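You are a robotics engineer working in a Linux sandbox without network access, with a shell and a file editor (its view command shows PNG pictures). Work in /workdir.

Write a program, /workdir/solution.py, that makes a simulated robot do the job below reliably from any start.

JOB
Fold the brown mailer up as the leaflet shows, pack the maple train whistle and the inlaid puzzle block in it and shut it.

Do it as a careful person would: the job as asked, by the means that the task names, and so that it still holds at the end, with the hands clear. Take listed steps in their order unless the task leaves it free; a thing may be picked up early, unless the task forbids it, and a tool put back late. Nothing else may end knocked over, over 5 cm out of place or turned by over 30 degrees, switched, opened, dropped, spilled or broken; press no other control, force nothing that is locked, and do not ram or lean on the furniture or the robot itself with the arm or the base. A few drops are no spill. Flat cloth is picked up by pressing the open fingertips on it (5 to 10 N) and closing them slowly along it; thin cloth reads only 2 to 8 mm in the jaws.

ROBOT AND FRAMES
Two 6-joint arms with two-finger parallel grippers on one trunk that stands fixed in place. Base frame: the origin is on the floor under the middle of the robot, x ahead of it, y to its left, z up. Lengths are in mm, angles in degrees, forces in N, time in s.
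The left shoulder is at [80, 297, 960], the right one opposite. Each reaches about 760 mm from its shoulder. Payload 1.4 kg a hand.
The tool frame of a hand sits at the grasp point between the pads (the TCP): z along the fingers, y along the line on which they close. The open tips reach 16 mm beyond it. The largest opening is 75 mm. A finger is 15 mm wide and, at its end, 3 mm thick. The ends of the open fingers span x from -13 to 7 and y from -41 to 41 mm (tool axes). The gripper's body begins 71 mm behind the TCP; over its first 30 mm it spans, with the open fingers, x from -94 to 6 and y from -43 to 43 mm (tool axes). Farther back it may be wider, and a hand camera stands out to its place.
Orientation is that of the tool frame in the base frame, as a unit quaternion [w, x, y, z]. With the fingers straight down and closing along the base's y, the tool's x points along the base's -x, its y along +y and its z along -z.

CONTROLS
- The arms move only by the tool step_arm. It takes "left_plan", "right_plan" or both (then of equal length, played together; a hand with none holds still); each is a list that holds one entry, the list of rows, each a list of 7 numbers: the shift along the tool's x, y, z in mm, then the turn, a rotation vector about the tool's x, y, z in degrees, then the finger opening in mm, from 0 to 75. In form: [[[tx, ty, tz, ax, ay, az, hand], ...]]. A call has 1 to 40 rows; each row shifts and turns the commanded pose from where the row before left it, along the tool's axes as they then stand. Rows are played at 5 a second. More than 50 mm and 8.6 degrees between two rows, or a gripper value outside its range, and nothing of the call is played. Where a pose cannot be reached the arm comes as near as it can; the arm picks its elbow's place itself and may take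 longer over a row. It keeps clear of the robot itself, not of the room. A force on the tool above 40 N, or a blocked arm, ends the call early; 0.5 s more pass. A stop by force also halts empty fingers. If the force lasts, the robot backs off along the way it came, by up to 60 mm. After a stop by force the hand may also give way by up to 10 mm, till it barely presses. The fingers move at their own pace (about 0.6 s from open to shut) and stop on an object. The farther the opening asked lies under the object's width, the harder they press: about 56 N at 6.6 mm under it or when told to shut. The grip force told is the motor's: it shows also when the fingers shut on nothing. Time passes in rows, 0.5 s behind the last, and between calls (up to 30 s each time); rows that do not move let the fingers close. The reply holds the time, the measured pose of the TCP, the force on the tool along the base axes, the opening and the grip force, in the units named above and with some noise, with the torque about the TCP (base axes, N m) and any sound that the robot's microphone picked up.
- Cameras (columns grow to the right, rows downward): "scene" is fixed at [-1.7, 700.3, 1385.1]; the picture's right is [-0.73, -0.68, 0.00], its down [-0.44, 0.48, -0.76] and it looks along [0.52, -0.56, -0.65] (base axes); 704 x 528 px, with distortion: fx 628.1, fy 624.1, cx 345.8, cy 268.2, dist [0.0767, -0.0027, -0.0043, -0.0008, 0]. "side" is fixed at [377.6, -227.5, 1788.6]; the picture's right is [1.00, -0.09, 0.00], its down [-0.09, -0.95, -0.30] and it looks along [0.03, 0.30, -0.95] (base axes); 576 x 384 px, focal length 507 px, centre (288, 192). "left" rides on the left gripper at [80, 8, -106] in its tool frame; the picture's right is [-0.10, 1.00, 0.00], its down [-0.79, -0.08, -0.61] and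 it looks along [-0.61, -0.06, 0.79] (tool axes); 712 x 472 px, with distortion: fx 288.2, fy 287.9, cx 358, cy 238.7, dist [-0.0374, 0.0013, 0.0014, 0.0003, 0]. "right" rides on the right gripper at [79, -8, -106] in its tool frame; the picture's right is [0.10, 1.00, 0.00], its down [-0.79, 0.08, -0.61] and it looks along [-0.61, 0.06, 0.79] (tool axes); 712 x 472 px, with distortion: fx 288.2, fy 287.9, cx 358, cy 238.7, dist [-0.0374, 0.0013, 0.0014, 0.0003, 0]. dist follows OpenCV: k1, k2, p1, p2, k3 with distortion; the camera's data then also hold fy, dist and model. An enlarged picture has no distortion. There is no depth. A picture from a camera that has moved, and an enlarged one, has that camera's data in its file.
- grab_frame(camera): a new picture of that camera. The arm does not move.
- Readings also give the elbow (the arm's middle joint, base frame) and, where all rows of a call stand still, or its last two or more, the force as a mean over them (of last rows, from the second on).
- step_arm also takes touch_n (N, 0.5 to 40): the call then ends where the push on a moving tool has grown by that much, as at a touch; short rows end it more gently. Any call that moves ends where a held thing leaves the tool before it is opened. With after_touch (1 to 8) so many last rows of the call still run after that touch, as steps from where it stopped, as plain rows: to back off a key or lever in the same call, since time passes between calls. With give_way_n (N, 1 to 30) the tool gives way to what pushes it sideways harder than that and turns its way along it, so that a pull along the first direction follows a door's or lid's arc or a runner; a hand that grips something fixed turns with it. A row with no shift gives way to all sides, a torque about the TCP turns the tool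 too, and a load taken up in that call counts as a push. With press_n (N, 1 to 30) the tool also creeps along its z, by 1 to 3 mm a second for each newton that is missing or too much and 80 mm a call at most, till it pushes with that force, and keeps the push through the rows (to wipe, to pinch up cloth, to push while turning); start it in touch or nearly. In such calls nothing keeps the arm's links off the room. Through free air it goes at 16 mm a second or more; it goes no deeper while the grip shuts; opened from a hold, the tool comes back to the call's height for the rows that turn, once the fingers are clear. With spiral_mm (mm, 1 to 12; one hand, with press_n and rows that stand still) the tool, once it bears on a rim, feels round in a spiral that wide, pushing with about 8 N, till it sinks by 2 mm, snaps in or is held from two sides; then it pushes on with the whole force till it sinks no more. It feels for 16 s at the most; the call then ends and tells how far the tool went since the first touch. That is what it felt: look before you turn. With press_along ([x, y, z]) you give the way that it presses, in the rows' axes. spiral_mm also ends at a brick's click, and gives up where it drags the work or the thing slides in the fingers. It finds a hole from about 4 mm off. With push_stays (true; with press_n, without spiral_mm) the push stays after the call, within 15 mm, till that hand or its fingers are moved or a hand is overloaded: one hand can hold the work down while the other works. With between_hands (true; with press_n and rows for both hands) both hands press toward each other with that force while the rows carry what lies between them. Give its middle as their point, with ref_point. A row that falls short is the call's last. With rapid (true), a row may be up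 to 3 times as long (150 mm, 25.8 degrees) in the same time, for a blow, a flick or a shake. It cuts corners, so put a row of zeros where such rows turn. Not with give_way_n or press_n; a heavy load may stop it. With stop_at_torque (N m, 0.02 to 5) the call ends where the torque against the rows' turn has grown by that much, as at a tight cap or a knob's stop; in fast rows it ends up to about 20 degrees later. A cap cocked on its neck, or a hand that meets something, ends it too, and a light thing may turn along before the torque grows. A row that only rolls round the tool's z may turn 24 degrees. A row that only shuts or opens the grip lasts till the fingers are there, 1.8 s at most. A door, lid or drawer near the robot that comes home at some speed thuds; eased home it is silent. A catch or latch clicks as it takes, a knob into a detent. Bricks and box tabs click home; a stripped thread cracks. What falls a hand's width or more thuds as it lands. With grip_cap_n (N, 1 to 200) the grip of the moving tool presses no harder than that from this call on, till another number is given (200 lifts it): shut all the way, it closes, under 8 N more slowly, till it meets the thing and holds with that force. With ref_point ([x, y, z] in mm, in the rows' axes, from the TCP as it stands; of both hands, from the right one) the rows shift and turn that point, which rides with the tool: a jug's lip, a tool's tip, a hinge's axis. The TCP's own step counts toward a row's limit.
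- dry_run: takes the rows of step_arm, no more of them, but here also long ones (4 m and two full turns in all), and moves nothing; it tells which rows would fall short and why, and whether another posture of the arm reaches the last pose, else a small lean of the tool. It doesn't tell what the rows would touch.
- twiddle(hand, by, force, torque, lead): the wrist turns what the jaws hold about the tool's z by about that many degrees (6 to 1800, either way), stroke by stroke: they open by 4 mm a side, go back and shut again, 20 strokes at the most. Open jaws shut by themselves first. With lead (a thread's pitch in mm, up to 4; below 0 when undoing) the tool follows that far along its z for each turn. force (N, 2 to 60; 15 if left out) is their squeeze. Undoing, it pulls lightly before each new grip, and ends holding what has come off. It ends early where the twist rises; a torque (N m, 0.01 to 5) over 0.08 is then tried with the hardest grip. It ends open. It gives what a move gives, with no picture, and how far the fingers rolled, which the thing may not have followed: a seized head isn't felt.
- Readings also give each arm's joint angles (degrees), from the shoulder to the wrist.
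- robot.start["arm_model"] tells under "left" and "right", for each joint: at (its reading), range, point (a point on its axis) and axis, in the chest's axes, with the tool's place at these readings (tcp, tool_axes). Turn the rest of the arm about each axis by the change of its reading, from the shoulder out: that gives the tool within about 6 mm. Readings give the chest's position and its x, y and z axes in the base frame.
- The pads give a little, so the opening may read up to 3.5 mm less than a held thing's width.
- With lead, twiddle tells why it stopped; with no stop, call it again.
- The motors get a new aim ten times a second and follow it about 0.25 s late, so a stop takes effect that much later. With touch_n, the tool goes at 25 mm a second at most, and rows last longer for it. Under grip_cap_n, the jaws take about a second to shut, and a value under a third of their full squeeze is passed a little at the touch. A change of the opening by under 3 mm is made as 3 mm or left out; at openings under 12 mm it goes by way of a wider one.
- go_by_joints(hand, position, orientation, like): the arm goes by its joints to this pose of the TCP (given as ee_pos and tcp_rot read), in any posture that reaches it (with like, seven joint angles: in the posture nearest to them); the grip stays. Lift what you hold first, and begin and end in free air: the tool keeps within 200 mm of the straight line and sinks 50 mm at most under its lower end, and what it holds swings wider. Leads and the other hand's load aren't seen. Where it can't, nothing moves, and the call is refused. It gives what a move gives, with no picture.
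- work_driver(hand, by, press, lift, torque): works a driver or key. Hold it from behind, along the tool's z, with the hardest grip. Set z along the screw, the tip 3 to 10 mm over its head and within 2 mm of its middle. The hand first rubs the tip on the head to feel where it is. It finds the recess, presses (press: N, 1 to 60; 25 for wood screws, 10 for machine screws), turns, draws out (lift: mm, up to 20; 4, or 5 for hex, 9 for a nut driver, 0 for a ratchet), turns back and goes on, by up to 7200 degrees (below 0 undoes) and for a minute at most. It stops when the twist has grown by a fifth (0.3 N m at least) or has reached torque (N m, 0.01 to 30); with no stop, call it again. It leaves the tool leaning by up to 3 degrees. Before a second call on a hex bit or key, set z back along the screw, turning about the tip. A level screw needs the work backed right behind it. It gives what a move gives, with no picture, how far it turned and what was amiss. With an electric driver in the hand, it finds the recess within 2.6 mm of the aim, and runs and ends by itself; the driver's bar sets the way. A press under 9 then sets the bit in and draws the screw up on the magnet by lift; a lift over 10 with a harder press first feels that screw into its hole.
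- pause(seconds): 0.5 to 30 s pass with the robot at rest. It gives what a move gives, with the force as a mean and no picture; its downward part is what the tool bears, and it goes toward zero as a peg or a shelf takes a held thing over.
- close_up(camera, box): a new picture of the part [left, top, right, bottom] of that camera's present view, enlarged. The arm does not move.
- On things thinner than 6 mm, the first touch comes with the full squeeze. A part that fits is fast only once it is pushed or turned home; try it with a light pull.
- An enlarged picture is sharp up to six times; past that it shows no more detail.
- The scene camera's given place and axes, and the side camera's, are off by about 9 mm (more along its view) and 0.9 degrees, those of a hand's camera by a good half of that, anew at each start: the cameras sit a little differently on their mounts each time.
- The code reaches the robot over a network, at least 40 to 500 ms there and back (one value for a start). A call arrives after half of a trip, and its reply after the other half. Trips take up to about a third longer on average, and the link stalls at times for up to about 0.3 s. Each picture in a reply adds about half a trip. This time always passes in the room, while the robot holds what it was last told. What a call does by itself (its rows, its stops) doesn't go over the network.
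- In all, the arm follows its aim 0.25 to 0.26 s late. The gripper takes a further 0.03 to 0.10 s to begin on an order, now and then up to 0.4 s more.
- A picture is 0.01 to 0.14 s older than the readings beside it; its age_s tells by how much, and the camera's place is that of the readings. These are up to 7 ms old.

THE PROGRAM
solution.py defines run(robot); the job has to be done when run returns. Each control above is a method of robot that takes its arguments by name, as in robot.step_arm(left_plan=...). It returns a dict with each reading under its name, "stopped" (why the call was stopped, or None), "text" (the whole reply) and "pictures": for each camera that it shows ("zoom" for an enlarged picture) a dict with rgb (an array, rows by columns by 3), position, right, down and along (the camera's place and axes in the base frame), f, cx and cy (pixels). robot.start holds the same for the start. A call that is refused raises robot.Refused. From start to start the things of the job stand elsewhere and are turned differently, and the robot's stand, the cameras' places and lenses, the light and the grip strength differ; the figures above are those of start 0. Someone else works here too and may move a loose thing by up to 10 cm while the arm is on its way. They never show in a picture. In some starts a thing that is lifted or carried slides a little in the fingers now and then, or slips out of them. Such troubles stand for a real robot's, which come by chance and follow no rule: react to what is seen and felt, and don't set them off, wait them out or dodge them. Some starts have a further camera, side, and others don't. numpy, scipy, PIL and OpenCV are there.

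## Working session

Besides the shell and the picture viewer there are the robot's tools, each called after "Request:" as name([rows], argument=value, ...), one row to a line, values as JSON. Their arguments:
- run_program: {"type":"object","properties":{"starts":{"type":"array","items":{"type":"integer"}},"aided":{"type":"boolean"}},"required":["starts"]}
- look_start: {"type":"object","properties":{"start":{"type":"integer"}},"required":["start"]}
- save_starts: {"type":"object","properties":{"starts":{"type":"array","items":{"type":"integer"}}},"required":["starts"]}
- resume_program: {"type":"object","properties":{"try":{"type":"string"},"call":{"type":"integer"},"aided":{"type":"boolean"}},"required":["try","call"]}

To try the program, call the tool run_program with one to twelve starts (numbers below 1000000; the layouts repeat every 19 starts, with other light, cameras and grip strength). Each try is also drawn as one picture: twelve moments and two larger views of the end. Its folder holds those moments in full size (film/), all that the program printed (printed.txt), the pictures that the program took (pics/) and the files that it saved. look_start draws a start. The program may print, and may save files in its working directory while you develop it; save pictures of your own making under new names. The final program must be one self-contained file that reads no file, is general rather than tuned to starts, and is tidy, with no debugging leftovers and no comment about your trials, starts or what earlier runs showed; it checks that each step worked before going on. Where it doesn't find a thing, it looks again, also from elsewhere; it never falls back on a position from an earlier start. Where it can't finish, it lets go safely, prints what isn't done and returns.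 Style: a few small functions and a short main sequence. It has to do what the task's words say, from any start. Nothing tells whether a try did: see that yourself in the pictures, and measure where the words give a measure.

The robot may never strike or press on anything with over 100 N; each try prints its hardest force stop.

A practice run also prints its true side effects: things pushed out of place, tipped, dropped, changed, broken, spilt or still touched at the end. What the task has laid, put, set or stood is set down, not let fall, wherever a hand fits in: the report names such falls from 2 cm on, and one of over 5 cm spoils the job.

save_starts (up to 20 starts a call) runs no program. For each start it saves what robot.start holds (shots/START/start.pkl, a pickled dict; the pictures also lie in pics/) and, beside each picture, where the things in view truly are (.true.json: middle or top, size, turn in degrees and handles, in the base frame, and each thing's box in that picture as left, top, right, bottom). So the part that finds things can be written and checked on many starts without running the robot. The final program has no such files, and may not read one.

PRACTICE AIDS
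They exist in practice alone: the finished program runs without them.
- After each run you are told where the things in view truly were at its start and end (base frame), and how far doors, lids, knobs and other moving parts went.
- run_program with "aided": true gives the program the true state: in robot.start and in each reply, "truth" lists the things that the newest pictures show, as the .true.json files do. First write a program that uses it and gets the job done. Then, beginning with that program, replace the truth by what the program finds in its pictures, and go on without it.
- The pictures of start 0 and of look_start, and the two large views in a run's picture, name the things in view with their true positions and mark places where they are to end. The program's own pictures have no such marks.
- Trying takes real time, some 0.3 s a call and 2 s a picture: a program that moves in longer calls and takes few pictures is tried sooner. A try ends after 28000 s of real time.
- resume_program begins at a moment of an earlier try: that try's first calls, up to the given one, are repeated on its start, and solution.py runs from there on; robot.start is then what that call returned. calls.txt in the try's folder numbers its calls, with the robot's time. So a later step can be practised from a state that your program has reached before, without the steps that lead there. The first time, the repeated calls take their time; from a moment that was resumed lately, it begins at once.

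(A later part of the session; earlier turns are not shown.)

```bash
cd /workdir/src; cat d_vision.py
```

```text
# ---------------------------------------------------------------- pictures

class Picture:
    """A camera's picture, with the arm's readings if the camera rides on a hand."""

    def __init__(self, camera, data, arm=None):
        self.camera, self.data, self.side = camera, data, arm and arm.side
        self.nominal = pose(data["position"], axes_from(vec(*data["along"]), vec(*data["right"])))
        if arm:
            self.joints, self.mount = arm.joints, inverse(arm.reading) @ self.nominal
        rgb = blurred(data["rgb"], 0.6)
        red, green, blue = rgb.transpose(2, 0, 1)
        self.size, self.bright, self.tan = vec(*red.shape[::-1]), rgb.max(2), red - blue + 0.15 * green
        dark = np.uint8((self.bright < 68) & (red - blue < 0.25 * red + 6))
        self.blocked = cv2.dilate(cv2.morphologyEx(dark, cv2.MORPH_OPEN, np.ones((7, 7))), np.ones((7, 7)))
        red, green, blue = np.log(blurred(rgb, 0.8) + 4).transpose(2, 0, 1)
        warmth, tint = red - blue, green - (red + blue) / 2
        grey = (abs(warmth + 0.05) < 0.2) & (abs(tint) < 0.05) & (self.bright > 110)
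        self.warmth, self.tint = (each - np.median(np.r_[each[grey], 0]) for each in (warmth, tint))
        self.brown = np.clip(self.warmth / 0.16 - 0.6, 0, 1) * (self.tint > -0.03) * (self.tint < 0.2)

    @cached_property
    def lines(self):
        """For each of eight directions, how clearly an edge runs square to it near each pixel."""
        down, right = np.gradient(blurred(np.log(np.maximum(self.tan, 0) + 25), 0.9))
        across = [abs(cos * right + sin * down) for cos, sin in zip(*np.float32(cos_sin(np.arange(8) * 22.5)))]
        return np.array([blurred(cv2.dilate(np.clip((across[k] - 1.5 * across[k - 4]) * 30 - 0.2, 0, 1), np.ones((3, 3))), 1.3)
                         for k in range(8)])

    def place(self, errors):
        held = true_pose(self.side, self.joints, errors) @ self.mount if self.side else self.nominal
        return held @ from_twist(errors[..., -12:-6]) @ from_twist(errors[..., -6:])

    def pixels(self, local):
        """Pixels of points given in the camera's frame."""
        depth = np.maximum(local[..., 2], 1e-3)
        x, y = local[..., 0] / depth, local[..., 1] / depth
        k1, k2, p1, p2, k3 = self.data.get("dist", [0] * 5)
        r2 = np.minimum(x * x + y * y, 4)
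        gain = 1 + r2 * (k1 + r2 * (k2 + r2 * k3))
        x, y = x * gain + 2 * p1 * x * y + p2 * (r2 + 2 * x * x), y * gain + p1 * (r2 + 2 * y * y) + 2 * p2 * x * y
        return np.stack([self.data["cx"] + self.data["f"] * x,
                         self.data["cy"] + self.data.get("fy", self.data["f"]) * y], -1)

    def block(self, centres, radii):
        """Leave out what lies behind some balls, given in the camera's frame."""
        for centre, radius, pixel in zip(centres, radii, self.pixels(centres)):
            if centre[2] > 2 * radius and (abs(centre[:2]) < 1.5 * centre[2]).all():
                cv2.circle(self.blocked, np.int32(pixel), int(self.data["f"] * radius / centre[2]), 1, -1)

    def at(self, image, pixels, *layer):
        columns, rows = np.moveaxis(np.clip(pixels + 0.5, 0, self.size - 1).astype(int), -1, 0)
        return image[(*layer, rows, columns)]

    def shows(self, pixels):
        return (abs(pixels - self.size / 2) < self.size / 2 - 3).all(-1) & (self.at(self.blocked, pixels) == 0)


def blurred(image, sigma):
    return cv2.GaussianBlur(np.float32(image), (0, 0), sigma)


@dataclass
class Outline:
    """Points on the borders of a thing's faces, as a camera would see them."""
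    index: np.ndarray
    points: np.ndarray         # in the camera's frame
    pixels: np.ndarray
    normals: np.ndarray
    weights: np.ndarray        # zero where a point is hidden
    free: np.ndarray           # nothing of the thing itself lies behind the point

    def seen(self):
        return Outline(*(values[self.weights > 0] for values in vars(self).values()))


def project(picture, index, points, outward, along, seen, free):
    pixels = picture.pixels(points)
    tangents = picture.pixels(points + along) - pixels
    normals = unit(tangents[..., ::-1] * (1, -1) + 1e-9)
    normals *= np.sign(dot(picture.pixels(points + outward) - pixels, normals))[..., None]
    weights = seen * (points[..., 2] > 30) * np.minimum(np.linalg.norm(tangents, axis=-1) * 1.5, 1)
    return Outline(index, points, pixels, normals, weights, free)


def mailer_outline(picture, camera, place, angles, without=(), every=1):
    """The mailer's outline in a picture; with a stack of places or of angles, a stack of outlines."""
    poses = np.stack(np.broadcast_arrays(*panel_poses(inverse(camera) @ place, angles).values()), -3)
    normals, origins = poses[..., :3, 2], poses[..., :3, 3]
    depths = dot(normals, origins) + BOARD / 2
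    counted = ~hanging_on(without)
    index = np.flatnonzero(counted[SAMPLE_PANEL])[::every]
    panel, inner_face = poses[..., SAMPLE_PANEL[index], :3, :], depths[..., SAMPLE_PANEL[index]] < 0
    x, y, z, origin = np.moveaxis(panel, -1, 0)
    middle = x * SAMPLE_POINT[index, :1] + y * SAMPLE_POINT[index, 1:2] + z * BOARD / 2 + origin
    outward = x * SAMPLE_NORMAL[index, :1] + y * SAMPLE_NORMAL[index, 1:2]
    points = middle + z * BOARD * (inner_face[..., None] - 0.5)
    folded = np.stack(np.broadcast_arrays(180, *map(angles.get, FOLDED_BY.values())), -1)[..., SAMPLE_CREASE[index]] > 40
    seen = (abs(dot(z, unit(points))) > 0.12) & folded & ((SAMPLE_CREASE[index] == 0) | ~inner_face)
    edge, spots = vec(PLATFORM_FRONT + 4, 0, PLATFORM_TOP) - camera[:3, 3], points @ camera[:3, :3].T
    seen &= (edge[0] * spots[..., 2] > edge[2] * spots[..., 0]) | (spots[..., 2] > edge[2])
    rays, corners = np.float32(points + outward), dot(poses[..., CORNER_PANEL, :3, :], CORNER_POINT[:, None])
    sides = np.cross(corners, corners[..., NEXT_CORNER, :]) * np.sign(depths[..., CORNER_PANEL, None])
    hit = np.logical_and.reduceat(rays @ np.float32(sides).swapaxes(-1, -2) > 0, FIRST_CORNER, -1) & counted
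    hit &= SAMPLE_PANEL[index, None] != np.arange(len(PANELS))
    nearer = abs(rays @ normals.swapaxes(-1, -2)) > abs(depths[..., None, :])
    return project(picture, index, points, outward, np.cross(z, outward), seen & ~(hit & nearer).any(-1), ~hit.any(-1))


def evidence(picture, outline):
    """How much the picture speaks for each point of the mailer's outline (below zero: against it)."""
    pixels, normals, free = outline.pixels, outline.normals, outline.free
    direction = np.round(np.arctan2(normals[..., 1], normals[..., 0]) * 8 / np.pi).astype(int) % 8
    inside, outside, far_inside, far_outside = (picture.at(picture.brown, pixels + step * normals) for step in (-2.5, 4, -7, 9))
    colours = np.where(free, inside - 0.3 - 0.7 * outside + 0.4 * (far_inside - far_outside - 1), inside + 0.5 * outside - 1.5)
    return outline.weights * picture.shows(pixels) * (picture.at(picture.lines, pixels, direction) - 0.35 + colours)


def edge_offsets(picture, outline, reaches):
    """For each outline point, how far along its normal the face ends, and whether it clearly does."""
    steps = np.arange(-reaches.max(initial=0) - 3, reaches.max(initial=0) + 3.1, 0.5)
    line = outline.pixels[:, None] + steps[:, None] * outline.normals[:, None]
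    profile = map_coordinates(picture.tan, [line[..., 1], line[..., 0]], order=1, mode="nearest")
    drop = -2 * gaussian_filter1d(profile, 1.5, axis=1, order=1)
    drop = np.where(outline.free[:, None], drop, abs(drop)) * picture.shows(line) * (abs(steps) <= reaches[:, None])
    best = np.clip((drop * np.exp(-0.5 * (steps / reaches[:, None]) ** 2)).argmax(1), 1, len(steps) - 2)
    before, peak, after = (drop[np.arange(len(best)), best + k] for k in (-1, 0, 1))
    offsets = steps[best] + 0.25 * np.clip((before - after) / (before - 2 * peak + after - 1e-9), -1, 1)
    return offsets, peak > 3


# ---------------------------------------------------------------- what is known from the pictures

EDGE_NOISE = 1.8                                 # pixels; generous, since neighbouring points err alike
SHAKE = vec(0.8, 0.8, 0.8, 0.15, 0.15, 0.15)     # what the model leaves unexplained in one picture
ARM_DOUBT = np.r_[0.5, 0.8, 0.8, 3, 1.3, 2.5, 15, 8, 5, 3.5, 3.5, 5, 0.4, 0.4, 0.4, SHAKE]
ARM_DRIFT = np.r_[0.05, 0.1, 0.1, 0.2, 0.2, 0.2, np.zeros(15)]       # from one posture to the next
SCENE_DOUBT = np.r_[6, 6, 12, 0.6, 0.6, 0.6, SHAKE]


class Belief:
    """A Gaussian estimate of the arms' and cameras' errors, the mailer's place and its crease angles."""

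    def __init__(self):
        doubts = {"left": ARM_DOUBT, "right": ARM_DOUBT, "scene": SCENE_DOUBT, "place": vec(15, 15, 2),
                  **{name: vec(0.05) for name in HINGES}}
        ends = np.cumsum([len(doubt) for doubt in doubts.values()])
        self.slots = {name: np.arange(end - len(doubts[name]), end) for name, end in zip(doubts, ends)}
        self.mean, self.free = np.zeros(ends[-1]), []      # the creases that may have moved between two looks
        self.covariance = np.diag(np.concatenate(list(doubts.values())) ** 2)

    def __getitem__(self, name):
        values = self.mean[self.slots[name]]
        return values if len(values) > 1 else values[0]

    def __setitem__(self, name, value):
        self.mean[self.slots[name]] = value

    def doubt(self, name):
        return np.sqrt(np.diag(self.covariance)[self.slots[name]]).max()

    def reset(self, name, value, doubt):
        slots = self.slots[name][-np.size(value):]
        self.mean[slots] = value
        self.covariance[slots, :] = self.covariance[:, slots] = 0
        self.covariance[slots, slots] = np.square(doubt)

    def loosen(self, name, doubt):
        self.covariance[self.slots[name], self.slots[name]] += np.square(doubt)

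    def slacken(self, place, creases):
        self.loosen("place", place)
        for hinge in self.free:
            self.loosen(hinge, creases)

    def fix(self, angles):
        """Take note that some creases can move no more."""
        for hinge, angle in angles.items():
            self.reset(hinge, angle, 0.05)
        self.free = [hinge for hinge in self.free if hinge not in angles]

    def adopt(self, other):
        self.mean, self.covariance = other.mean, other.covariance

    def expect(self, angles=(), doubt=15):
        """Take note of what a motion should have done; it may also have shifted the mailer."""
        self.loosen("place", (4, 4, 2))
        for name, angle in dict(angles).items():
            self.reset(name, angle, doubt)

    @contextmanager
    def supposing(self, changes):
        known = self.mean.copy()
        for name, value in changes.items():
            self[name] = value
        yield
        self.mean = known

    @property
    def place(self):
        return on_table(self["place"])

    @property
    def angles(self):
        return {name: self[name] for name in HINGES}

    def camera(self, picture):
        return picture.place(self[picture.camera])

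    def outline(self, picture, angles=(), **options):
        return mailer_outline(picture, self.camera(picture), self.place, {**self.angles, **dict(angles)}, **options)

    def slopes(self, picture, outline):
        """How far each outline point moves along its normal for a unit change of each unknown."""
        back, errors, local = inverse(self.camera(picture)), self[picture.camera], outline.points
        by_local = np.stack([dot(picture.pixels(local + 0.01 * axis) - outline.pixels, outline.normals) / 0.01
                             for axis in (X, Y, Z)], 1)

        def by_turning(frame, axis, centre):
            return np.radians(dot(np.cross(frame[:3, :3] @ axis, local - apply(frame, centre)), by_local))

        slopes = np.zeros((len(local), len(self.mean)))
        twists = to_twist(back @ picture.place(errors + 0.01 * np.eye(len(errors)))) / 0.01
        slopes[:, self.slots[picture.camera]] = -np.hstack([by_local, np.radians(np.cross(local, by_local))]) @ twists.T
        slopes[:, self.slots["place"]] = np.column_stack([by_local @ back[:3, :2], by_turning(back @ self.place, Z, 0 * Z)])
        for name, panel in list(panel_poses(back @ self.place, self.angles).items())[1:]:
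            moved = carried_by(name)[SAMPLE_PANEL[outline.index]]
            slopes[:, self.slots[FOLDED_BY[name]][0]] += moved * by_turning(panel, PANELS[name].axis, PANELS[name].hinge)
        return slopes

    def refine(self, pictures, prior, slack):
        """From a guess that is within some mm, fit the outline to the pictures' edges."""
        information = np.linalg.inv(prior.covariance)
        for share in (1, 0.6, 0.35, 0.2, 0.1, 0.05):
            parts = []
            for picture in pictures:
                outline = self.outline(picture).seen()
                reaches = np.minimum(2.5 + share * slack * picture.data["f"] / outline.points[:, 2], 40)
                offsets, clear = edge_offsets(picture, outline, reaches)
                parts.append((self.slopes(picture, outline), reaches, offsets, clear * outline.weights * (0.3 + 0.7 * outline.free)))
            slopes, reaches, offsets, clear = map(np.concatenate, zip(*parts))
            change = np.zeros_like(self.mean)
            for narrowing in (2, 3, 4, 6):
                scales = np.maximum(0.6, reaches / narrowing)
                weights = clear / (1 + ((offsets - slopes @ change) / scales) ** 2) ** 2 / EDGE_NOISE ** 2
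                total = information + slopes.T @ (slopes * weights[:, None])
                change = np.linalg.solve(total, slopes.T @ (weights * offsets) + information @ (prior.mean - self.mean))
            self.mean += change
            for hinge in HINGES:
                self[hinge] = np.clip(self[hinge], *CREASE_RANGE[hinge.split()[-1]])
        self.covariance = np.linalg.inv(total)

    def seek(self, pictures, reach, swing, step, without=()):
        """Try places all round the present one, and take the one that the pictures speak for most."""
        shifts = np.column_stack(grid(*[np.arange(-reach, reach + 1, step)] * 2, [0]))
        turns = np.arange(-swing, swing + 0.1, step / 3)
        scores = np.zeros((len(turns), len(shifts)))
        for picture in pictures:
            camera = self.camera(picture)
            for score, place in zip(scores, on_table(self["place"] + np.outer(turns, Z))):
                outline = mailer_outline(picture, camera, place, self.angles, without, every=step).seen()
                moved = picture.pixels(np.float32(outline.points + (shifts @ camera[:3, :3])[:, None]))
                score += evidence(picture, replace(outline, pixels=moved)).sum(-1) * step
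        scores -= np.hypot(np.linalg.norm(shifts, axis=1), 3 * turns[:, None]) * 0.2
        best_turn, best_shift = np.unravel_index(scores.argmax(), scores.shape)
        self["place"] += shifts[best_shift] + turns[best_turn] * Z

    def merit(self, pictures, angles=(), without=()):
        """The evidence for the whole outline, in which each patch of a picture counts only once."""
        total = 0
        for picture in pictures:
            outline = self.outline(picture, angles, without=without, every=2)
            patches = np.atleast_2d(np.clip(outline.pixels // 10, 0, 79).astype(int) @ (1, 80))
            patches += 6400 * np.arange(len(patches))[:, None]
            crowd = np.bincount(patches.ravel(), outline.weights.ravel())[patches]
            total += (evidence(picture, outline) / np.maximum(crowd, 1)).sum(-1)
        return total

    def scan(self, pictures, hinge, prior, span, step, without=()):
        """Try the angles of a crease, where an unexpected one has to be clearly better; gives the best one's score."""
        angles = np.unique(np.clip(self[hinge] + np.arange(-span, span + 1, step), *CREASE_RANGE[hinge.split()[-1]]))
        scores = self.merit(pictures, {hinge: angles}, without) - prior.surprise(hinge, angles)
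        self[hinge] = angles[scores.argmax()]
        return scores.max()

    def scan_pair(self, pictures, hinge, next_hinge, prior, without):
        """Try two creases together, since a panel between two others shows little of itself."""
        def score(angle):
            self[hinge] = angle
            return self.scan(pictures, next_hinge, prior, 180, 6, without) - prior.surprise(hinge, angle)

        score(max(np.arange(*CREASE_RANGE[hinge.split()[-1]], 4), key=score))

    def surprise(self, hinge, angle):
        return 1.5 * np.log1p(((angle - self[hinge]) / max(self.doubt(hinge), 3)) ** 2)

    def support(self, pictures, panels=np.ones(len(PANELS), bool)):
        """The evidence for some panels' outline, and how much of that outline is in view."""
        outlines = [self.outline(picture) for picture in pictures]
        return sum(np.array([evidence(picture, outline), outline.weights * picture.shows(outline.pixels)])
                   for picture, outline in zip(pictures, outlines)) @ panels[SAMPLE_PANEL]

    def attempt(self, pictures, reach, swing, step):
        """A new estimate: the place first, then the creases from the floor outward, then all together."""
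        guess = deepcopy(self)
        loose = [hinge for hinge in HINGES if self.doubt(hinge) > 1]
        doubtful = [hinge for hinge in loose if self.doubt(hinge) > 6]
        guess.seek(pictures, reach, swing, step, doubtful)
        for again in (False, True):
            prior = deepcopy(self)
            for count, hinge in enumerate(loose, 1):
                later = [other for other in loose[count:] if other in doubtful and not again]
                next_hinge = hinge.replace("outer", "inner").replace("lid", "tuck")
                if hinge in doubtful and next_hinge in later:
                    later.remove(next_hinge)
                    guess.scan_pair(pictures, hinge, next_hinge, self, later)
                guess.scan(pictures, hinge, self, 180 if hinge in doubtful else 16, 2, later)
            for name in ("place", *loose):
                prior.loosen(name, np.maximum(abs(guess[name] - self[name]) - 2 * self.doubt(name), 0))
            guess.refine(pictures, prior, 8)
            found, seen = guess.support(pictures, np.transpose([hanging_on([hinge]) for hinge in HINGES]))
            doubtful = loose = [hinge for hinge, poor in zip(HINGES, found < 0.3 * seen - 2) if hinge in doubtful or poor and hinge in loose]
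        return guess, *guess.support(pictures)


# ---------------------------------------------------------------- the tray and the things to pack

LYING = 11.0                   # the height of a thing's middle above the table


@dataclass
class Thing:
    """A rectangular thing that lies flat."""
    name: str
    size: np.ndarray
    rim: float                 # how far above its middle its outline shows
    shade: Callable            # gives for a picture a layer that is higher on the thing than round it
    enough: float              # the share of its outline that has to show
    spot: float = 0            # where it is to go, along the mailer's x
    pose: np.ndarray = None

    def distance(self, points):
        if self.pose is None:
            return points[..., 2] - TABLE
        return np.linalg.norm(np.maximum(abs(apply(inverse(self.pose), points)) - self.size / 2, 0), axis=-1)

    def locate(self, picture, camera, near, reach):
        """Look for the outline round a point of the table; takes note of its place if enough of it shows."""
        shade, place, swing = self.shade(picture), vec(*near[:2], 0), 90
        sides = [(out, along * share) for out, along in ((X, Y), (-X, Y), (Y, X), (-Y, X))
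                 for share in np.linspace(-0.38, 0.38, int(2 + 6 * along @ self.size / self.size[0]))]
        outward, along = np.transpose(sides, (1, 0, 2))
        border = (outward / 2 + along) * self.size + (LYING + self.rim) * Z
        for step in (self.size[0] / 25 + 1.5, 2, 0.7):
            shifts = np.arange(-reach, reach + 0.1, step)
            places = place + np.column_stack(grid(shifts, shifts, np.arange(-swing, swing, 120 * step / self.size[0])))
            frames = np.float32(inverse(camera) @ on_table(places))
            inner, outer = (picture.pixels(apply(frames, border + way * max(step, 2.5) * outward)) for way in (-1, 1))
            inside = picture.at(shade, inner)
            contrast = np.tanh(np.minimum(inside, np.quantile(inside, 0.35, 1)[:, None]) - picture.at(shade, outer))
            scores = (contrast * picture.shows(inner)).mean(1)
            place, reach, swing = places[scores.argmax()], 2 * step, 240 * step / self.size[0]
        self.score = scores.max()
        if scores.max() > self.enough:
            self.pose = on_table(place) @ pose(LYING * Z)
        return scores.max() > self.enough


def teal(picture):
    return 3 * np.clip(picture.tint - picture.warmth, 0, 1)


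def pale(picture):
    return 3 * np.log(picture.bright + 20) + np.minimum(picture.warmth, 0.2)


def ruddy(picture):
    return 5 * np.clip(np.minimum(picture.warmth, 0.35) - 5 * picture.tint, 0, 0.5)


def make_things():
    return (Thing("tray", vec(200, 160, 22), -3, teal, 0.4), Thing("whistle", vec(110, 32, 17), 8.5, pale, 0.55, 31),
            Thing("puzzle block", vec(75, 48, 17), 0, ruddy, 0.4, -17))
```

```bash
cd /workdir/src; cat e_rig.py
```

```text
# ---------------------------------------------------------------- moving the arms

@dataclass
class Way:
    """A waypoint: the tool's true pose, the opening, and a force for the fingertips to exert there."""
    tool: np.ndarray
    opening: float
    push: tuple = (0, 0, 0)
    at: tuple = tuple(FINGERTIP)       # where the force acts, in the tool frame

    def shifted(self, shift):
        return replace(self, tool=pose(shift) @ self.tool, push=(0, 0, 0))

    def within(self, frame):
        """This waypoint, given in a frame, in the base frame."""
        return Way(frame @ self.tool, self.opening, frame[:3, :3] @ vec(*self.push))

    def toward(self, other, share):
        twist = to_twist(inverse(self.tool) @ other.tool)
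        tool = self.tool @ from_twist(share * twist)
        tip = (1 - share) * apply(self.tool, FINGERTIP) + share * apply(other.tool, FINGERTIP)
        tool[:3, 3] += tip - apply(tool, FINGERTIP)
        return Way(tool, (1 - share) * self.opening + share * other.opening,
                   (1 - share) * vec(*self.push) + share * vec(*other.push), other.at)


def steps_between(start, end, pace, turn_pace):
    twist = to_twist(inverse(start) @ end)
    return int(np.ceil(max(np.linalg.norm(twist[:3]) / pace, np.linalg.norm(twist[3:]) / turn_pace, 1e-3)))


class Arm:
    """One arm: its last readings, the waypoint it is bound for and the command that takes it there."""

    def __init__(self, side, belief, reply):
        self.side, self.name, self.belief = side, HAND[side], belief
        self.read(reply)
        self.opening = min(self.width, 75.0)
        self.trim = np.zeros(6)
        self.load = np.zeros((0, 4))             # balls that fill what it carries
        self.restart()

    def read(self, reply):
        w, x, y, z = reply[f"{self.name}_tcp_rot"]
        self.reading = pose(reply[f"{self.name}_ee_pos"], Rotation.from_quat([x, y, z, w]).as_matrix())
        self.joints = solve_joints(self.side, self.reading)
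        self.width, self.squeeze = reply[f"{self.name}_gripper_width"], reply[f"{self.name}_finger_force"]
        self.force = vec(*reply.get(f"{self.name}_mean force", reply[f"{self.name}_contact_force"]))

    def restart(self, command=None):
        """Go on from where a motion has ended early; after a stop, the robot takes the readings for its command."""
        self.command, self.goal, self.push = self.joints if command is None else command, self.joints, (0, 0, 0)
        self.heading, self.unsure = np.zeros(6), True

    def tool_at(self, joints):
        return true_pose(self.side, joints, self.belief[self.name])

    def joints_for(self, tool):
        return readings_for(self.side, tool, self.belief[self.name])

    @property
    def tool(self):
        return self.tool_at(self.joints)

    @property
    def holds(self):
        return self.opening == 0 and self.width > 0.8

    @property
    def way(self):
        return Way(self.tool_at(self.goal), self.opening, self.push)

    def command_for(self, way):
        """Joint command for the next waypoint, ahead of it by the friction's lag and the springs' give."""
        joints = np.clip(self.joints_for(way.tool), JOINT_LOW, JOINT_HIGH)
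        self.heading = np.clip(self.heading + (joints - self.goal) / 0.25, -1, 1)
        self.goal, self.push, self.opening = joints, way.push, way.opening * (way.opening > 12)
        give = np.degrees(joint_torques(self.side, joints, vec(*way.push), way.at) / 1000 / STIFFNESS)
        return np.clip(joints + give + FRICTION_LAG * self.heading + self.trim, JOINT_LOW, JOINT_HIGH)


class Rig:
    """The robot: both arms, the cameras and what has been learnt from them."""

    def __init__(self, robot):
        self.robot, self.belief, self.clicks = robot, Belief(), 0
        self.arms = {side: Arm(side, self.belief, robot.start) for side in HAND}
        self.left, self.right = self.arms[LEFT], self.arms[RIGHT]
        self.tray, *self.items = make_things()
        self.near_end, self.far_end = 200.0, 600.0       # between these x the table is known to be free

    def call(self, control, **arguments):
        try:
            reply = getattr(self.robot, control)(**arguments)
        except self.robot.Refused as refusal:
            return {"stopped": "refused", "text": str(refusal)}
        self.clicks += reply["text"].count("click")
        if "left_ee_pos" in reply:
            for arm in self.arms.values():
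                arm.read(reply)
        return reply

    def picture(self, camera):
        """A new picture, in which what the arms and their loads hide is marked."""
        holder = {arm.name: arm for arm in self.arms.values()}.get(camera)
        picture = Picture(camera, self.call("grab_frame", camera=camera)["pictures"][camera], holder)
        self.belief.reset(camera, 0 * SHAKE, SHAKE)
        back = inverse(self.belief.camera(picture))
        for arm in self.arms.values():
            centres, radii = arm_balls(arm, arm.joints, arm.width)
            if arm is holder:
                centres, radii = apply(arm.tool, arm.load[:, :3]), arm.load[:, 3]
            picture.block(apply(back, centres), radii)
        return picture

    def learn(self, picture, reach=0, swing=0, step=4):
        """Fit the flat blank to a picture, and with it the camera's errors; tells whether the blank was made out."""
        guess = deepcopy(self.belief)
        guess.seek([picture], reach, swing, step)
        guess.refine([picture], self.belief, 8 + min(reach / 4, 20))
        found, seen = guess.support([picture])
        log(f"learn {picture.camera} {found:.0f}/{seen:.0f}")
        if found > max(0.45 * seen, 30):
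            self.belief.adopt(guess)
        return found > max(0.45 * seen, 30)

    def study(self, pictures):
        """Make out the mailer's place and creases, nearby or else farther off; tells whether that has succeeded."""
        self.belief.slacken((3, 3, 1), 2)
        guess, found, seen = self.belief.attempt(pictures, 20, 8, 4)
        if found < 0.45 * seen:
            guess, found, seen = max((guess, found, seen), self.belief.attempt(pictures, 112, 32, 8), key=lambda each: each[1])
        self.fit = found, seen
        if found > 0.33 * seen:
            self.belief.adopt(guess)
        return found > 0.33 * seen

    def glance(self, arm):
        """Correct the estimate from where a hand is, just before it touches the mailer."""
        picture = self.picture(arm.name)
        self.belief.loosen(arm.name, ARM_DRIFT)
        self.belief.slacken((0.5, 0.5, 0.2), 1)
        guess = deepcopy(self.belief)
        guess.refine([picture], self.belief, 8)
        found, seen = guess.support([picture])
        self.fit = found, seen
        if found < 0.3 * seen - 20:
            raise Astray
        if found > max(0.3 * seen, 15):
            self.belief.adopt(guess)

    def spot(self, picture, thing, near, reach):
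        return thing.locate(picture, self.belief.camera(picture), near, reach)

    def other(self, arm):
        return self.arms[-arm.side]

    def move(self, paths, pace=35, rest=1, again=2, **options):
        """Play the waypoints of one or both arms together, at so many mm a row; go on after a stop that has passed."""
        rows, legs, commands = {arm: [] for arm in paths}, [], {arm: [arm.command] for arm in paths}
        for leg in range(max(map(len, paths.values()))):
            spans = {arm: (arm.way, path[min(leg, len(path) - 1)]) for arm, path in paths.items()}
            count = max(steps_between(start.tool, end.tool, pace, min(7, pace / 2)) for start, end in spans.values())
            for step in range(1, count + 1):
                self.add_rows(rows, commands, {arm: start.toward(end, step / count) for arm, (start, end) in spans.items()})
            legs += [leg] * (max(map(len, rows.values())) - len(legs))
        for arm in rows:
            rows[arm] += [[0.0] * 6 + [float(arm.opening)]] * rest
        for first in range(0, len(legs) + rest, 40):
            reply = self.call("step_arm", **{f"{arm.name}_plan": [rows[arm][first:first + 40]] for arm in rows}, **options)
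            if reply["stopped"] or "out of reach" in reply["text"]:
                found = re.search(r"row (\d+)", reply["text"])
                row = min(first + (int(found[1]) - 1 if found else 0), len(legs) - 1)
                for arm in rows:
                    arm.restart(None if reply["stopped"] else np.mean(commands[arm][row:row + 2], 0))
                if not (reply["stopped"] and again) or max(np.linalg.norm(arm.force) for arm in rows) > 20:
                    return False
                left = {arm: path[min(legs[row], len(path) - 1):] for arm, path in paths.items()}
                return self.move(left, min(pace, 15), rest, again - 1, **options)
        return True

    @staticmethod
    def add_rows(rows, commands, ways):
        spans = {arm: (arm.command, arm.command_for(way)) for arm, way in ways.items()}
        count = max(steps_between(linkage(arm.side, start)[2], linkage(arm.side, end)[2], 45, 8)
                    for arm, (start, end) in spans.items())
        for arm, (start, end) in spans.items():
            commands[arm] += list(np.linspace(start, end, count + 1)[1:])
            tools = linkage(arm.side, np.array(commands[arm][-count - 1:]))[2]
            rows[arm] += [[*to_twist(inverse(before) @ after).tolist(), float(arm.opening)]
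                          for before, after in zip(tools, tools[1:])]
            arm.command = end

    def settle(self, *arms, within=1.2, most=3):
        """Correct the commands, by so many degrees at most, until the fingertips read where they are bound."""
        for _ in range(4):
            off = [arm for arm in arms
                   if np.linalg.norm(apply(arm.tool, FINGERTIP) - apply(arm.way.tool, FINGERTIP)) > within]
            if not off:
                return
            for arm in off:
                arm.trim = np.clip(arm.trim + 0.8 * (arm.goal - arm.joints), -most, most)
            self.move({arm: [arm.way] for arm in off})
```

```bash
cd /workdir/src; cat f_moves.py
```

```text
# ---------------------------------------------------------------- getting about without knocking anything

PARKED = vec(-45, -15, 110, 70, 90, 0)
LINK, LINK_MARGIN = 42, 10           # the forearm's radius, and what the robot itself keeps free round it
# Balls (x, y, z, radius) that fill a finger, measured from its pad, and the gripper's body.
FINGER_BALLS = np.array([
    (6, 1, 14, 2), (-2, 1, 14, 2), (5, 2, 3, 3), (-12, 2, 3, 3), (4, 3, -10, 4), (-23, 3, -10, 4), (2, 6, -24, 6),
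    (-35, 6, -24, 6), (-16, 6, -24, 6), (-1, 10, -40, 9), (-25, 10, -40, 9), (-50, 10, -40, 9), (-4, 14, -59, 12),
    (-30, 14, -59, 12), (-56, 14, -59, 12), (-82, 14, -60, 12)], float)
BODY_BALLS = np.array(
    [(x, y, -81, 13) for x in (-83, -57, -31, -5) for y in (-32, 0, 32)] + [(-44, 0, z, 33) for z in (-110, -145, -180)]
    + [(x, 0, -123, 12) for x in (5, 30, 55)] + [(87, 0, -118, 22)], float)


def touch(point, rotation, opening=0, finger=0, push=(0, 0, 0)):
    """The waypoint that has a fingertip (finger 1 or -1 along the tool's y) or the spot between them at a point."""
    tip = FINGERTIP + np.multiply.outer(finger * (opening / 2 + 1), Y)
    return Way(pose(np.asarray(point, float) - dot(rotation, tip[..., None, :]), rotation), opening, tuple(push))


def arm_balls(arm, joints, opening):
    """Centres and radii of balls that fill the fingers, the gripper's body and the forearm."""
    finger = FINGER_BALLS + (0, opening / 2, 0, 0)
    gripper = np.vstack([finger, finger * (1, -1, 1, 1), BODY_BALLS, arm.load])
    points, axes, _ = linkage(arm.side, joints)
    _, _, elbow, bend, wrist, _ = np.moveaxis(points, -2, 0)
    motor = wrist + 56 * arm.side * axes[..., 4, :]
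    links = np.stack([*np.linspace(elbow, bend, 6), (bend + wrist) / 2, motor, motor + (bend - wrist) * 0.45], -2)
    return np.concatenate([apply(arm.tool_at(joints), gripper[:, :3]), links], -2), np.r_[gripper[:, 3], [LINK] * 9]


def ease(arm, way):
    """How far inside their limits the joints are at a waypoint (degrees), or the gripper off the platform (mm)."""
    body = apply(way.tool, [(8, 0, 16), (100, 0, -120), (-44, 0, -190)] +
                 [(x, y, -80) for x in (-94, 6) for y in (-64, 64)])
    room = np.maximum(body[..., 0] - PLATFORM_FRONT, body[..., 2] - PLATFORM_TOP).min(-1)
    return np.minimum(joint_margin(arm.joints_for(way.tool)), room)


def easiest(arm, choices, enough=12):
    """Of some lists of waypoints, the first that the arm can take with ease, or else the easiest."""
    return max(choices, key=lambda ways: min(enough, *(ease(arm, way) for way in ways)))


class Room:
    """What one arm has to keep clear of: the mailer, the table and the tray, the leaflet, the other arm."""

    def __init__(self, rig, arm, place=None, angles=(), touching=()):
        other = rig.other(arm)
        self.arm, self.far_end, self.tray, self.touching = arm, rig.far_end, rig.tray, touching
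        self.other, radii = arm_balls(other, other.goal, max(other.opening, other.width))
        self.other_radii = radii + LINK_MARGIN * (radii == LINK)
        poses = panel_poses(rig.belief.place if place is None else place, {**rig.belief.angles, **dict(angles)})
        self.panels = {name: inverse(panel) for name, panel in poses.items() if name not in touching}

    def gaps(self, joints, opening):
        """For each of the arm's balls, how far it is from the nearest thing."""
        centres, radii = arm_balls(self.arm, joints, opening)
        x, height = centres[..., 0], centres[..., 2] - TABLE
        gaps = {"table": height, "leaflet": self.far_end + 0.3 * height - x,
                "platform": np.maximum(x - PLATFORM_FRONT, centres[..., 2] - PLATFORM_TOP),
                "tray": self.tray.distance(centres),
                "arm": (cdist(centres.reshape(-1, 3), self.other) - self.other_radii).min(1).reshape(x.shape)
                - LINK_MARGIN * (radii == LINK)}
        for name, back in self.panels.items():
            local = apply(back, centres)
            gaps[name] = np.hypot(np.maximum(outside_by(name, local), 0), local[..., 2] - BOARD / 2) - BOARD / 2
        for name in {"table", "tray"} & set(self.touching):
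            gaps[name] = gaps[name] + 99 * (radii < 5)
        self.last = {name: (gap - radii - np.minimum(radii, 12) * 0.6).min(-1) for name, gap in gaps.items()}
        return np.min(list(gaps.values()), 0) - radii, radii

    def gap(self, joints, opening):
        """The least room, with the space between the fingers taken as filled."""
        return np.minimum(self.gaps(joints, opening)[0], self.gaps(joints, 0)[0]).min(-1)

    def spare(self, way):
        """Room to spare at a waypoint beyond what is wise to keep, which is least at the fingertips."""
        gaps, radii = self.gaps(np.clip(self.arm.joints_for(way.tool), JOINT_LOW, JOINT_HIGH), way.opening)
        return np.minimum((gaps - 0.6 * np.minimum(radii, 12)).min(-1), ease(self.arm, way) - 5)


@dataclass
class Stage:
    """A moment of a motion: a stack of waypoints that would do, given in the mailer's frame."""
    options: Way
    angles: dict                  # the creases that have changed by then
    touching: tuple = ()
    costs: np.ndarray = 0
    families: np.ndarray = 0      # from stage to stage, a plan keeps to one family
    place: np.ndarray = None


@dataclass
class Plan:
    arm: Arm
    ways: list
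    picks: list
    spares: list
    cost: float


def plan(rig, arm, stages, limit=np.inf):
    """Pick a waypoint from each stage, so that the hand has room to spare all along and turns little.

    The plan ends early at a stage that would take its cost over the limit."""
    spares, origins, totals, before = [], [], 0, None
    for stage in stages:
        place = rig.belief.place if stage.place is None else stage.place
        spare = Room(rig, arm, place, stage.angles, stage.touching).spare(stage.options.within(place))
        rotations = stage.options.tool[:, :3, :3].reshape(-1, 9)
        arrivals = np.zeros((len(spare), 1))
        if before:
            arrivals = totals + 6 * (3 - rotations @ before[0].T) + 1e6 * np.not_equal.outer(stage.families, before[1])
        sums = arrivals.min(1) + np.exp(np.minimum(-spare / 3, 10)) + stage.costs
        if sums.min() > limit and before:
            break
        totals, before = sums, (rotations, stage.families)
        spares.append(spare)
        origins.append(arrivals.argmin(1))
    picks = [totals.argmin()]
    for origin in origins[:0:-1]:
        picks.insert(0, origin[picks[0]])
    ways = [replace(stage.options, tool=stage.options.tool[pick]) for stage, pick in zip(stages, picks)]
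    return Plan(arm, ways, picks, [spare[pick] for spare, pick in zip(spares, picks)], totals.min())


def route(rig, arm, way, wanted=22):
    """Joint angles that lead to a waypoint by the shortest of some detours that keeps clear of everything."""
    room, opening = Room(rig, arm), max(arm.opening, way.opening)
    low, high = JOINT_LOW + 4, JOINT_HIGH - 4

    def stations(joints):
        tool = arm.tool_at(joints)
        away = unit((tool[:3, 3] - apply(rig.belief.place, (60, 0, 0))) * (1, 1, 0))
        home = unit((shoulder(arm.side) - tool[:3, 3]) * (1, 1, 0))
        shifts = [up * Z + aside for up in (50, 110, 190, 280) for aside in (0, 70 * away, -60 * tool[:3, 2], -70 * X, 140 * home)]
        return [joints, *np.clip(arm.joints_for(pose(shifts + [20 * Z + 70 * home]) @ tool), low, high)]

    nodes = stations(arm.goal) + stations(np.clip(arm.joints_for(way.tool), JOINT_LOW, JOINT_HIGH))
    first, last = 0, len(nodes) // 2
    ends = [(apply(arm.tool_at(nodes[end]), FINGERTIP), room.gap(nodes[end], opening)) for end in (first, last)]

    @cache
    def lack(a, b):
        joints = np.linspace(nodes[a], nodes[b], 3 + int(abs(nodes[a] - nodes[b]).max() / 2.5))[1:-1]
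        tips = apply(arm.tool_at(joints), FINGERTIP)
        needed = np.min([gap - 2 + 0.15 * np.linalg.norm(tips - end, axis=1) for end, gap in ends], 0)
        return (np.minimum(needed, wanted) - room.gap(joints, opening)).max()

    def length(path):
        return sum(np.linalg.norm((nodes[a] - nodes[b]) * (3, 3, 2, 1.5, 1, 0.5)) for a, b in zip(path, path[1:]))

    paths = sorted(((first, a, b, last) for a in range(last) for b in range(last, len(nodes))), key=length)
    for allowed in (0, 6, 14, 30):
        for start, a, b, end in paths:
            if lack(start, a) <= allowed and lack(b, end) <= allowed and lack(a, b) <= allowed:
                return [nodes[a], nodes[b], nodes[end]]
    raise Unfinished(f"the {arm.name} hand finds no free way")


def travel(rig, arm, way):
    """Take a hand through free air to a waypoint, easing in and out of each leg."""
    ways, before, arm.trim = [], arm.goal, DROOP
    for joints in route(rig, arm, way):
        if abs(joints - before).max() > 0.01:
            tools = arm.tool_at(np.linspace(before, joints, 6))
            count = 4 + sum(steps_between(start, end, 7, 1.1) for start, end in zip(tools, tools[1:])) // 4
            shares = (1 - np.cos(np.linspace(0, np.pi, count + 1)[1:])) / 2
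            ways += [Way(tool, way.opening) for tool in arm.tool_at(before + np.outer(shares, joints - before))]
        before = joints
    rig.move({arm: ways or [way]}, pace=45, rest=2)


def park(rig, arm):
    if abs(arm.goal - PARKED).max() > 3:
        travel(rig, arm, Way(arm.tool_at(PARKED), arm.opening))
    if arm.unsure:                               # rows are relative; this makes the command known again
        tool = linkage(arm.side, PARKED)[2]
        rig.call("go_by_joints", hand=arm.name, position=tool[:3, 3].tolist(),
                 orientation=np.roll(Rotation.from_matrix(tool[:3, :3]).as_quat(), 1).tolist())
        arm.command, arm.unsure = PARKED, False
        log("resync", arm.name, arm.joints - PARKED)


# ---------------------------------------------------------------- looking

HAND_CAMERA, GAZE = vec(80, 0, -106), unit(vec(-0.35, 0, 1))


def viewpoint(target, distance, rotation):
    return Way(pose(target - dot(rotation, (HAND_CAMERA + np.multiply.outer(distance, GAZE))[..., None, :]), rotation), 75)


def lookout(rig, arm, target, heading, pitch, distance):
    """The waypoint that shows a point of the mailer's frame most nearly from where it is asked."""
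    swerve, nod, roll, farther = grid(range(-40, 41, 10), range(-10, 21, 10), range(-60, 61, 30), (-40, 0, 40))
    ways = viewpoint(target, distance + farther, aim(heading + swerve, pitch + nod, roll))
    costs = (swerve / 25) ** 2 + (nod / 15) ** 2 + (roll / 70) ** 2 + (farther / 50) ** 2
    return plan(rig, arm, [Stage(ways, {}, (), costs)]).ways[0].within(rig.belief.place)


def look_down(rig, arm, x, y, distance):
    """A picture of a spot of the table, from about straight above it."""
    bearing = np.degrees(np.arctan2(y - shoulder(arm.side)[1], x - shoulder(arm.side)[0]))
    target = apply(inverse(rig.belief.place), (x, y, TABLE))
    travel(rig, arm, lookout(rig, arm, target, bearing - rig.belief["place"][2], 78, distance))
    return rig.picture(arm.name)


def survey(rig):
    """Look at the mailer with each free hand from its own side, and from elsewhere if it is not made out."""
    free = [arm for arm in rig.arms.values() if not arm.holds]
    for arm in free:
        park(rig, arm)
    if not free:
        return
    for heading, pitch, distance in ((45, 66, 350), (10, 70, 420), (80, 66, 420)):
        pictures = []
        for arm in free:
            travel(rig, arm, lookout(rig, arm, vec(15, 15 * arm.side, 45), -heading * arm.side, pitch, distance))
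            pictures.append(rig.picture(arm.name))
            park(rig, arm)
        if rig.study([*pictures, rig.picture("scene")]):
            if rig.right in free:
                rig.spot(pictures[-1], rig.tray, rig.tray.pose[:3, 3], 100)
            return
    raise Unfinished("the mailer cannot be made out")


def find(rig, thing, *likely):
    """Look for a thing from above: first at some likely places, then all over the table."""
    for x, y, *_ in (*likely, *((x, y) for y in (-230, 0, 230, -400, 400) for x in (420, 290, 550))):
        arm = rig.right if y < 100 else rig.left
        park(rig, rig.other(arm))
        if rig.spot(look_down(rig, arm, x, y, 200 + thing.size[0]), thing, (x, y), 50 + thing.size[0]):
            return
    raise Unfinished(f"the {thing.name} is not to be seen")


def approach(rig, found):
    """Take a hand to the start of a plan and look from there; gives the plan's waypoints in the base frame."""
    arm = found.arm
    travel(rig, arm, found.ways[0].within(rig.belief.place))
    rig.glance(arm)
    ways = [way.within(rig.belief.place) for way in found.ways]
    rig.move({arm: ways[:1]})
    rig.settle(arm)
    return ways


def insist(rig, failure, done, step, *arguments, tries=4):
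    """Repeat a step until the pictures show that it has worked."""
    for _ in range(tries):
        if done():
            return
        log(f"--- {step.__name__}", *[getattr(each, "name", each) for each in arguments])
        with suppress(Astray):
            step(rig, *arguments)
        survey(rig)
    if not done():
        raise Unfinished(failure)


def find_blank(rig):
    """Find the flat blank, from more than one place if need be; gives the picture that showed it."""
    for arm, x, y in ((rig.left, 400, 170), (rig.right, 420, 0), (rig.left, 420, 350), (rig.right, 420, -250)):
        rig.belief.reset("place", (x, y, 0), (200, 200, 60))
        picture = look_down(rig, arm, x, y, 400)
        park(rig, arm)
        if rig.learn(picture, 220, 90, 10):
            xs = mailer_points(rig.belief.place, rig.belief.angles)[:, 0]
            rig.far_end = xs.max()
            return picture
    raise Unfinished("the mailer's blank is not to be seen")


def calibrate(rig, arm):
    """Learn an arm's errors from pictures of the flat blank, taken in varied postures; tells whether enough showed it."""
    target, learnt = apply(rig.belief.place, (20, 50 * arm.side, 0)), 0
    bearing = np.degrees(np.arctan2(*(target - shoulder(arm.side))[1::-1]))
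    for swerve, pitch, roll, distance in ((0, 85, 0, 300), (-40, 70, -75, 240), (50, 60, -50, 230),
                                          (0, 60, 0, 220), (-50, 60, 50, 230), (40, 70, 75, 240)):
        ways = [viewpoint(target, distance + farther, aim(bearing + swerve * share, pitch, roll))
                for share in (1, 0.6, 0.3, 0) for farther in (0, 40, 80)]
        ways = [way for way in ways if ease(arm, way) > 3]
        if ways:
            travel(rig, arm, ways[0])
            learnt += rig.learn(rig.picture(arm.name), 64 if learnt < 2 else 24, 8)
    park(rig, arm)
    return learnt > 2


def get_bearings(rig):
    """Find the blank and learn the errors of arms and cameras from it; start again if it has been moved meanwhile."""
    for arm in rig.arms.values():
        park(rig, arm)
    for _ in range(4):
        rig.belief.adopt(Belief())
        overview = find_blank(rig)
        if calibrate(rig, rig.right) and calibrate(rig, rig.left) and rig.learn(overview):
            break
    else:
        raise Unfinished("the pictures of the blank do not agree")
    rig.learn(rig.picture("scene"), 48, 4)
    xs = mailer_points(rig.belief.place, rig.belief.angles)[:, 0]
    rig.near_end, rig.far_end, rig.belief.free = xs.min(), xs.max() + 5, HINGES
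    find(rig, rig.tray)
    park(rig, rig.right)


# ---------------------------------------------------------------- pinching panels

def grasps_at(x, y, fingers, flip):
    """Poses in the flat blank's frame with the board between the pads."""
    x, y, z = np.broadcast_arrays(x, y, np.full(len(flip), BOARD / 2))
    return pose(np.column_stack([x, y, z]), axes_from(fingers, flip[:, None] * np.cross(Z, fingers)))


def grip_stages(rig, name, grasps, goals, costs=0, also=(), back=40):
    """Stages that pinch a panel in one of some ways and take it through some sets of crease angles."""
    angles, families, touching = rig.belief.angles, np.arange(len(grasps)), (name, *also)
    around = panel_pose(name, angles) @ grasps
    return [Stage(Way(around @ pose(-back * Z), 32), {}, touching, 0, families),
            Stage(Way(around, 32), {}, touching, costs, families),
            *(Stage(Way(panel_pose(name, {**angles, **goal}) @ grasps, 0), goal, touching, 0, families) for goal in goals)]


def pinch(rig, found):
    """Bring the open fingers round a panel's edge and shut them on it; gives the plan's further waypoints."""
    arm, (ready, around, held, *rest) = found.arm, approach(rig, found)
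    log("pinch", arm.name, np.round(found.spares), round(found.cost, 1))
    rig.move({arm: [around]}, pace=8, rest=2)
    rig.move({arm: [around.toward(held, share) for share in (0.25, 0.5, 0.75, 1)]}, pace=8, rest=3, grip_cap_n=200)
    rig.st("shut", arm)
    rig.belief.expect()
    if not arm.holds:
        rig.move({arm: [around, ready]}, pace=15)
        raise Astray
    return [held, *rest]


def let_go(rig, arm, way=None, back=45):
    """Open the fingers, on the way to a waypoint, and draw them back."""
    way = replace(way or arm.way, opening=32, push=(0, 0, 0))
    rig.move({arm: [replace(arm.way, opening=20, push=(0, 0, 0)), way]}, pace=15)
    rig.move({arm: easiest(arm, [[way.shifted(up * Z - (back - up) * way.tool[:3, 2])] for up in (0, 20, 40)])}, pace=15)
    rig.st("away", arm)


def clamp_plan(rig, arm, places=(), limit=np.inf):
    """Pinch the lid itself, reaching across its unfolded wing; at each of some places the hand has to get off it again."""
    slant, flip, along = grid(range(0, 56, 5), (1, -1), (170, 185, 200))
    grasps = grasps_at(along, arm.side * 80, -between(arm.side * Y, X, slant), flip)
    ready, around, held = grip_stages(rig, "lid", grasps, [{}], ((slant - 30) / 40) ** 2, (f"{arm.name} wing",), 85)
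    found = plan(rig, arm, [ready, around, held, *(replace(stage, place=place) for place in places for stage in (held, ready))], limit)
    return replace(found, ways=found.ways[:2] + found.ways[2:3] * ((len(found.ways) - 1) // 2))
```

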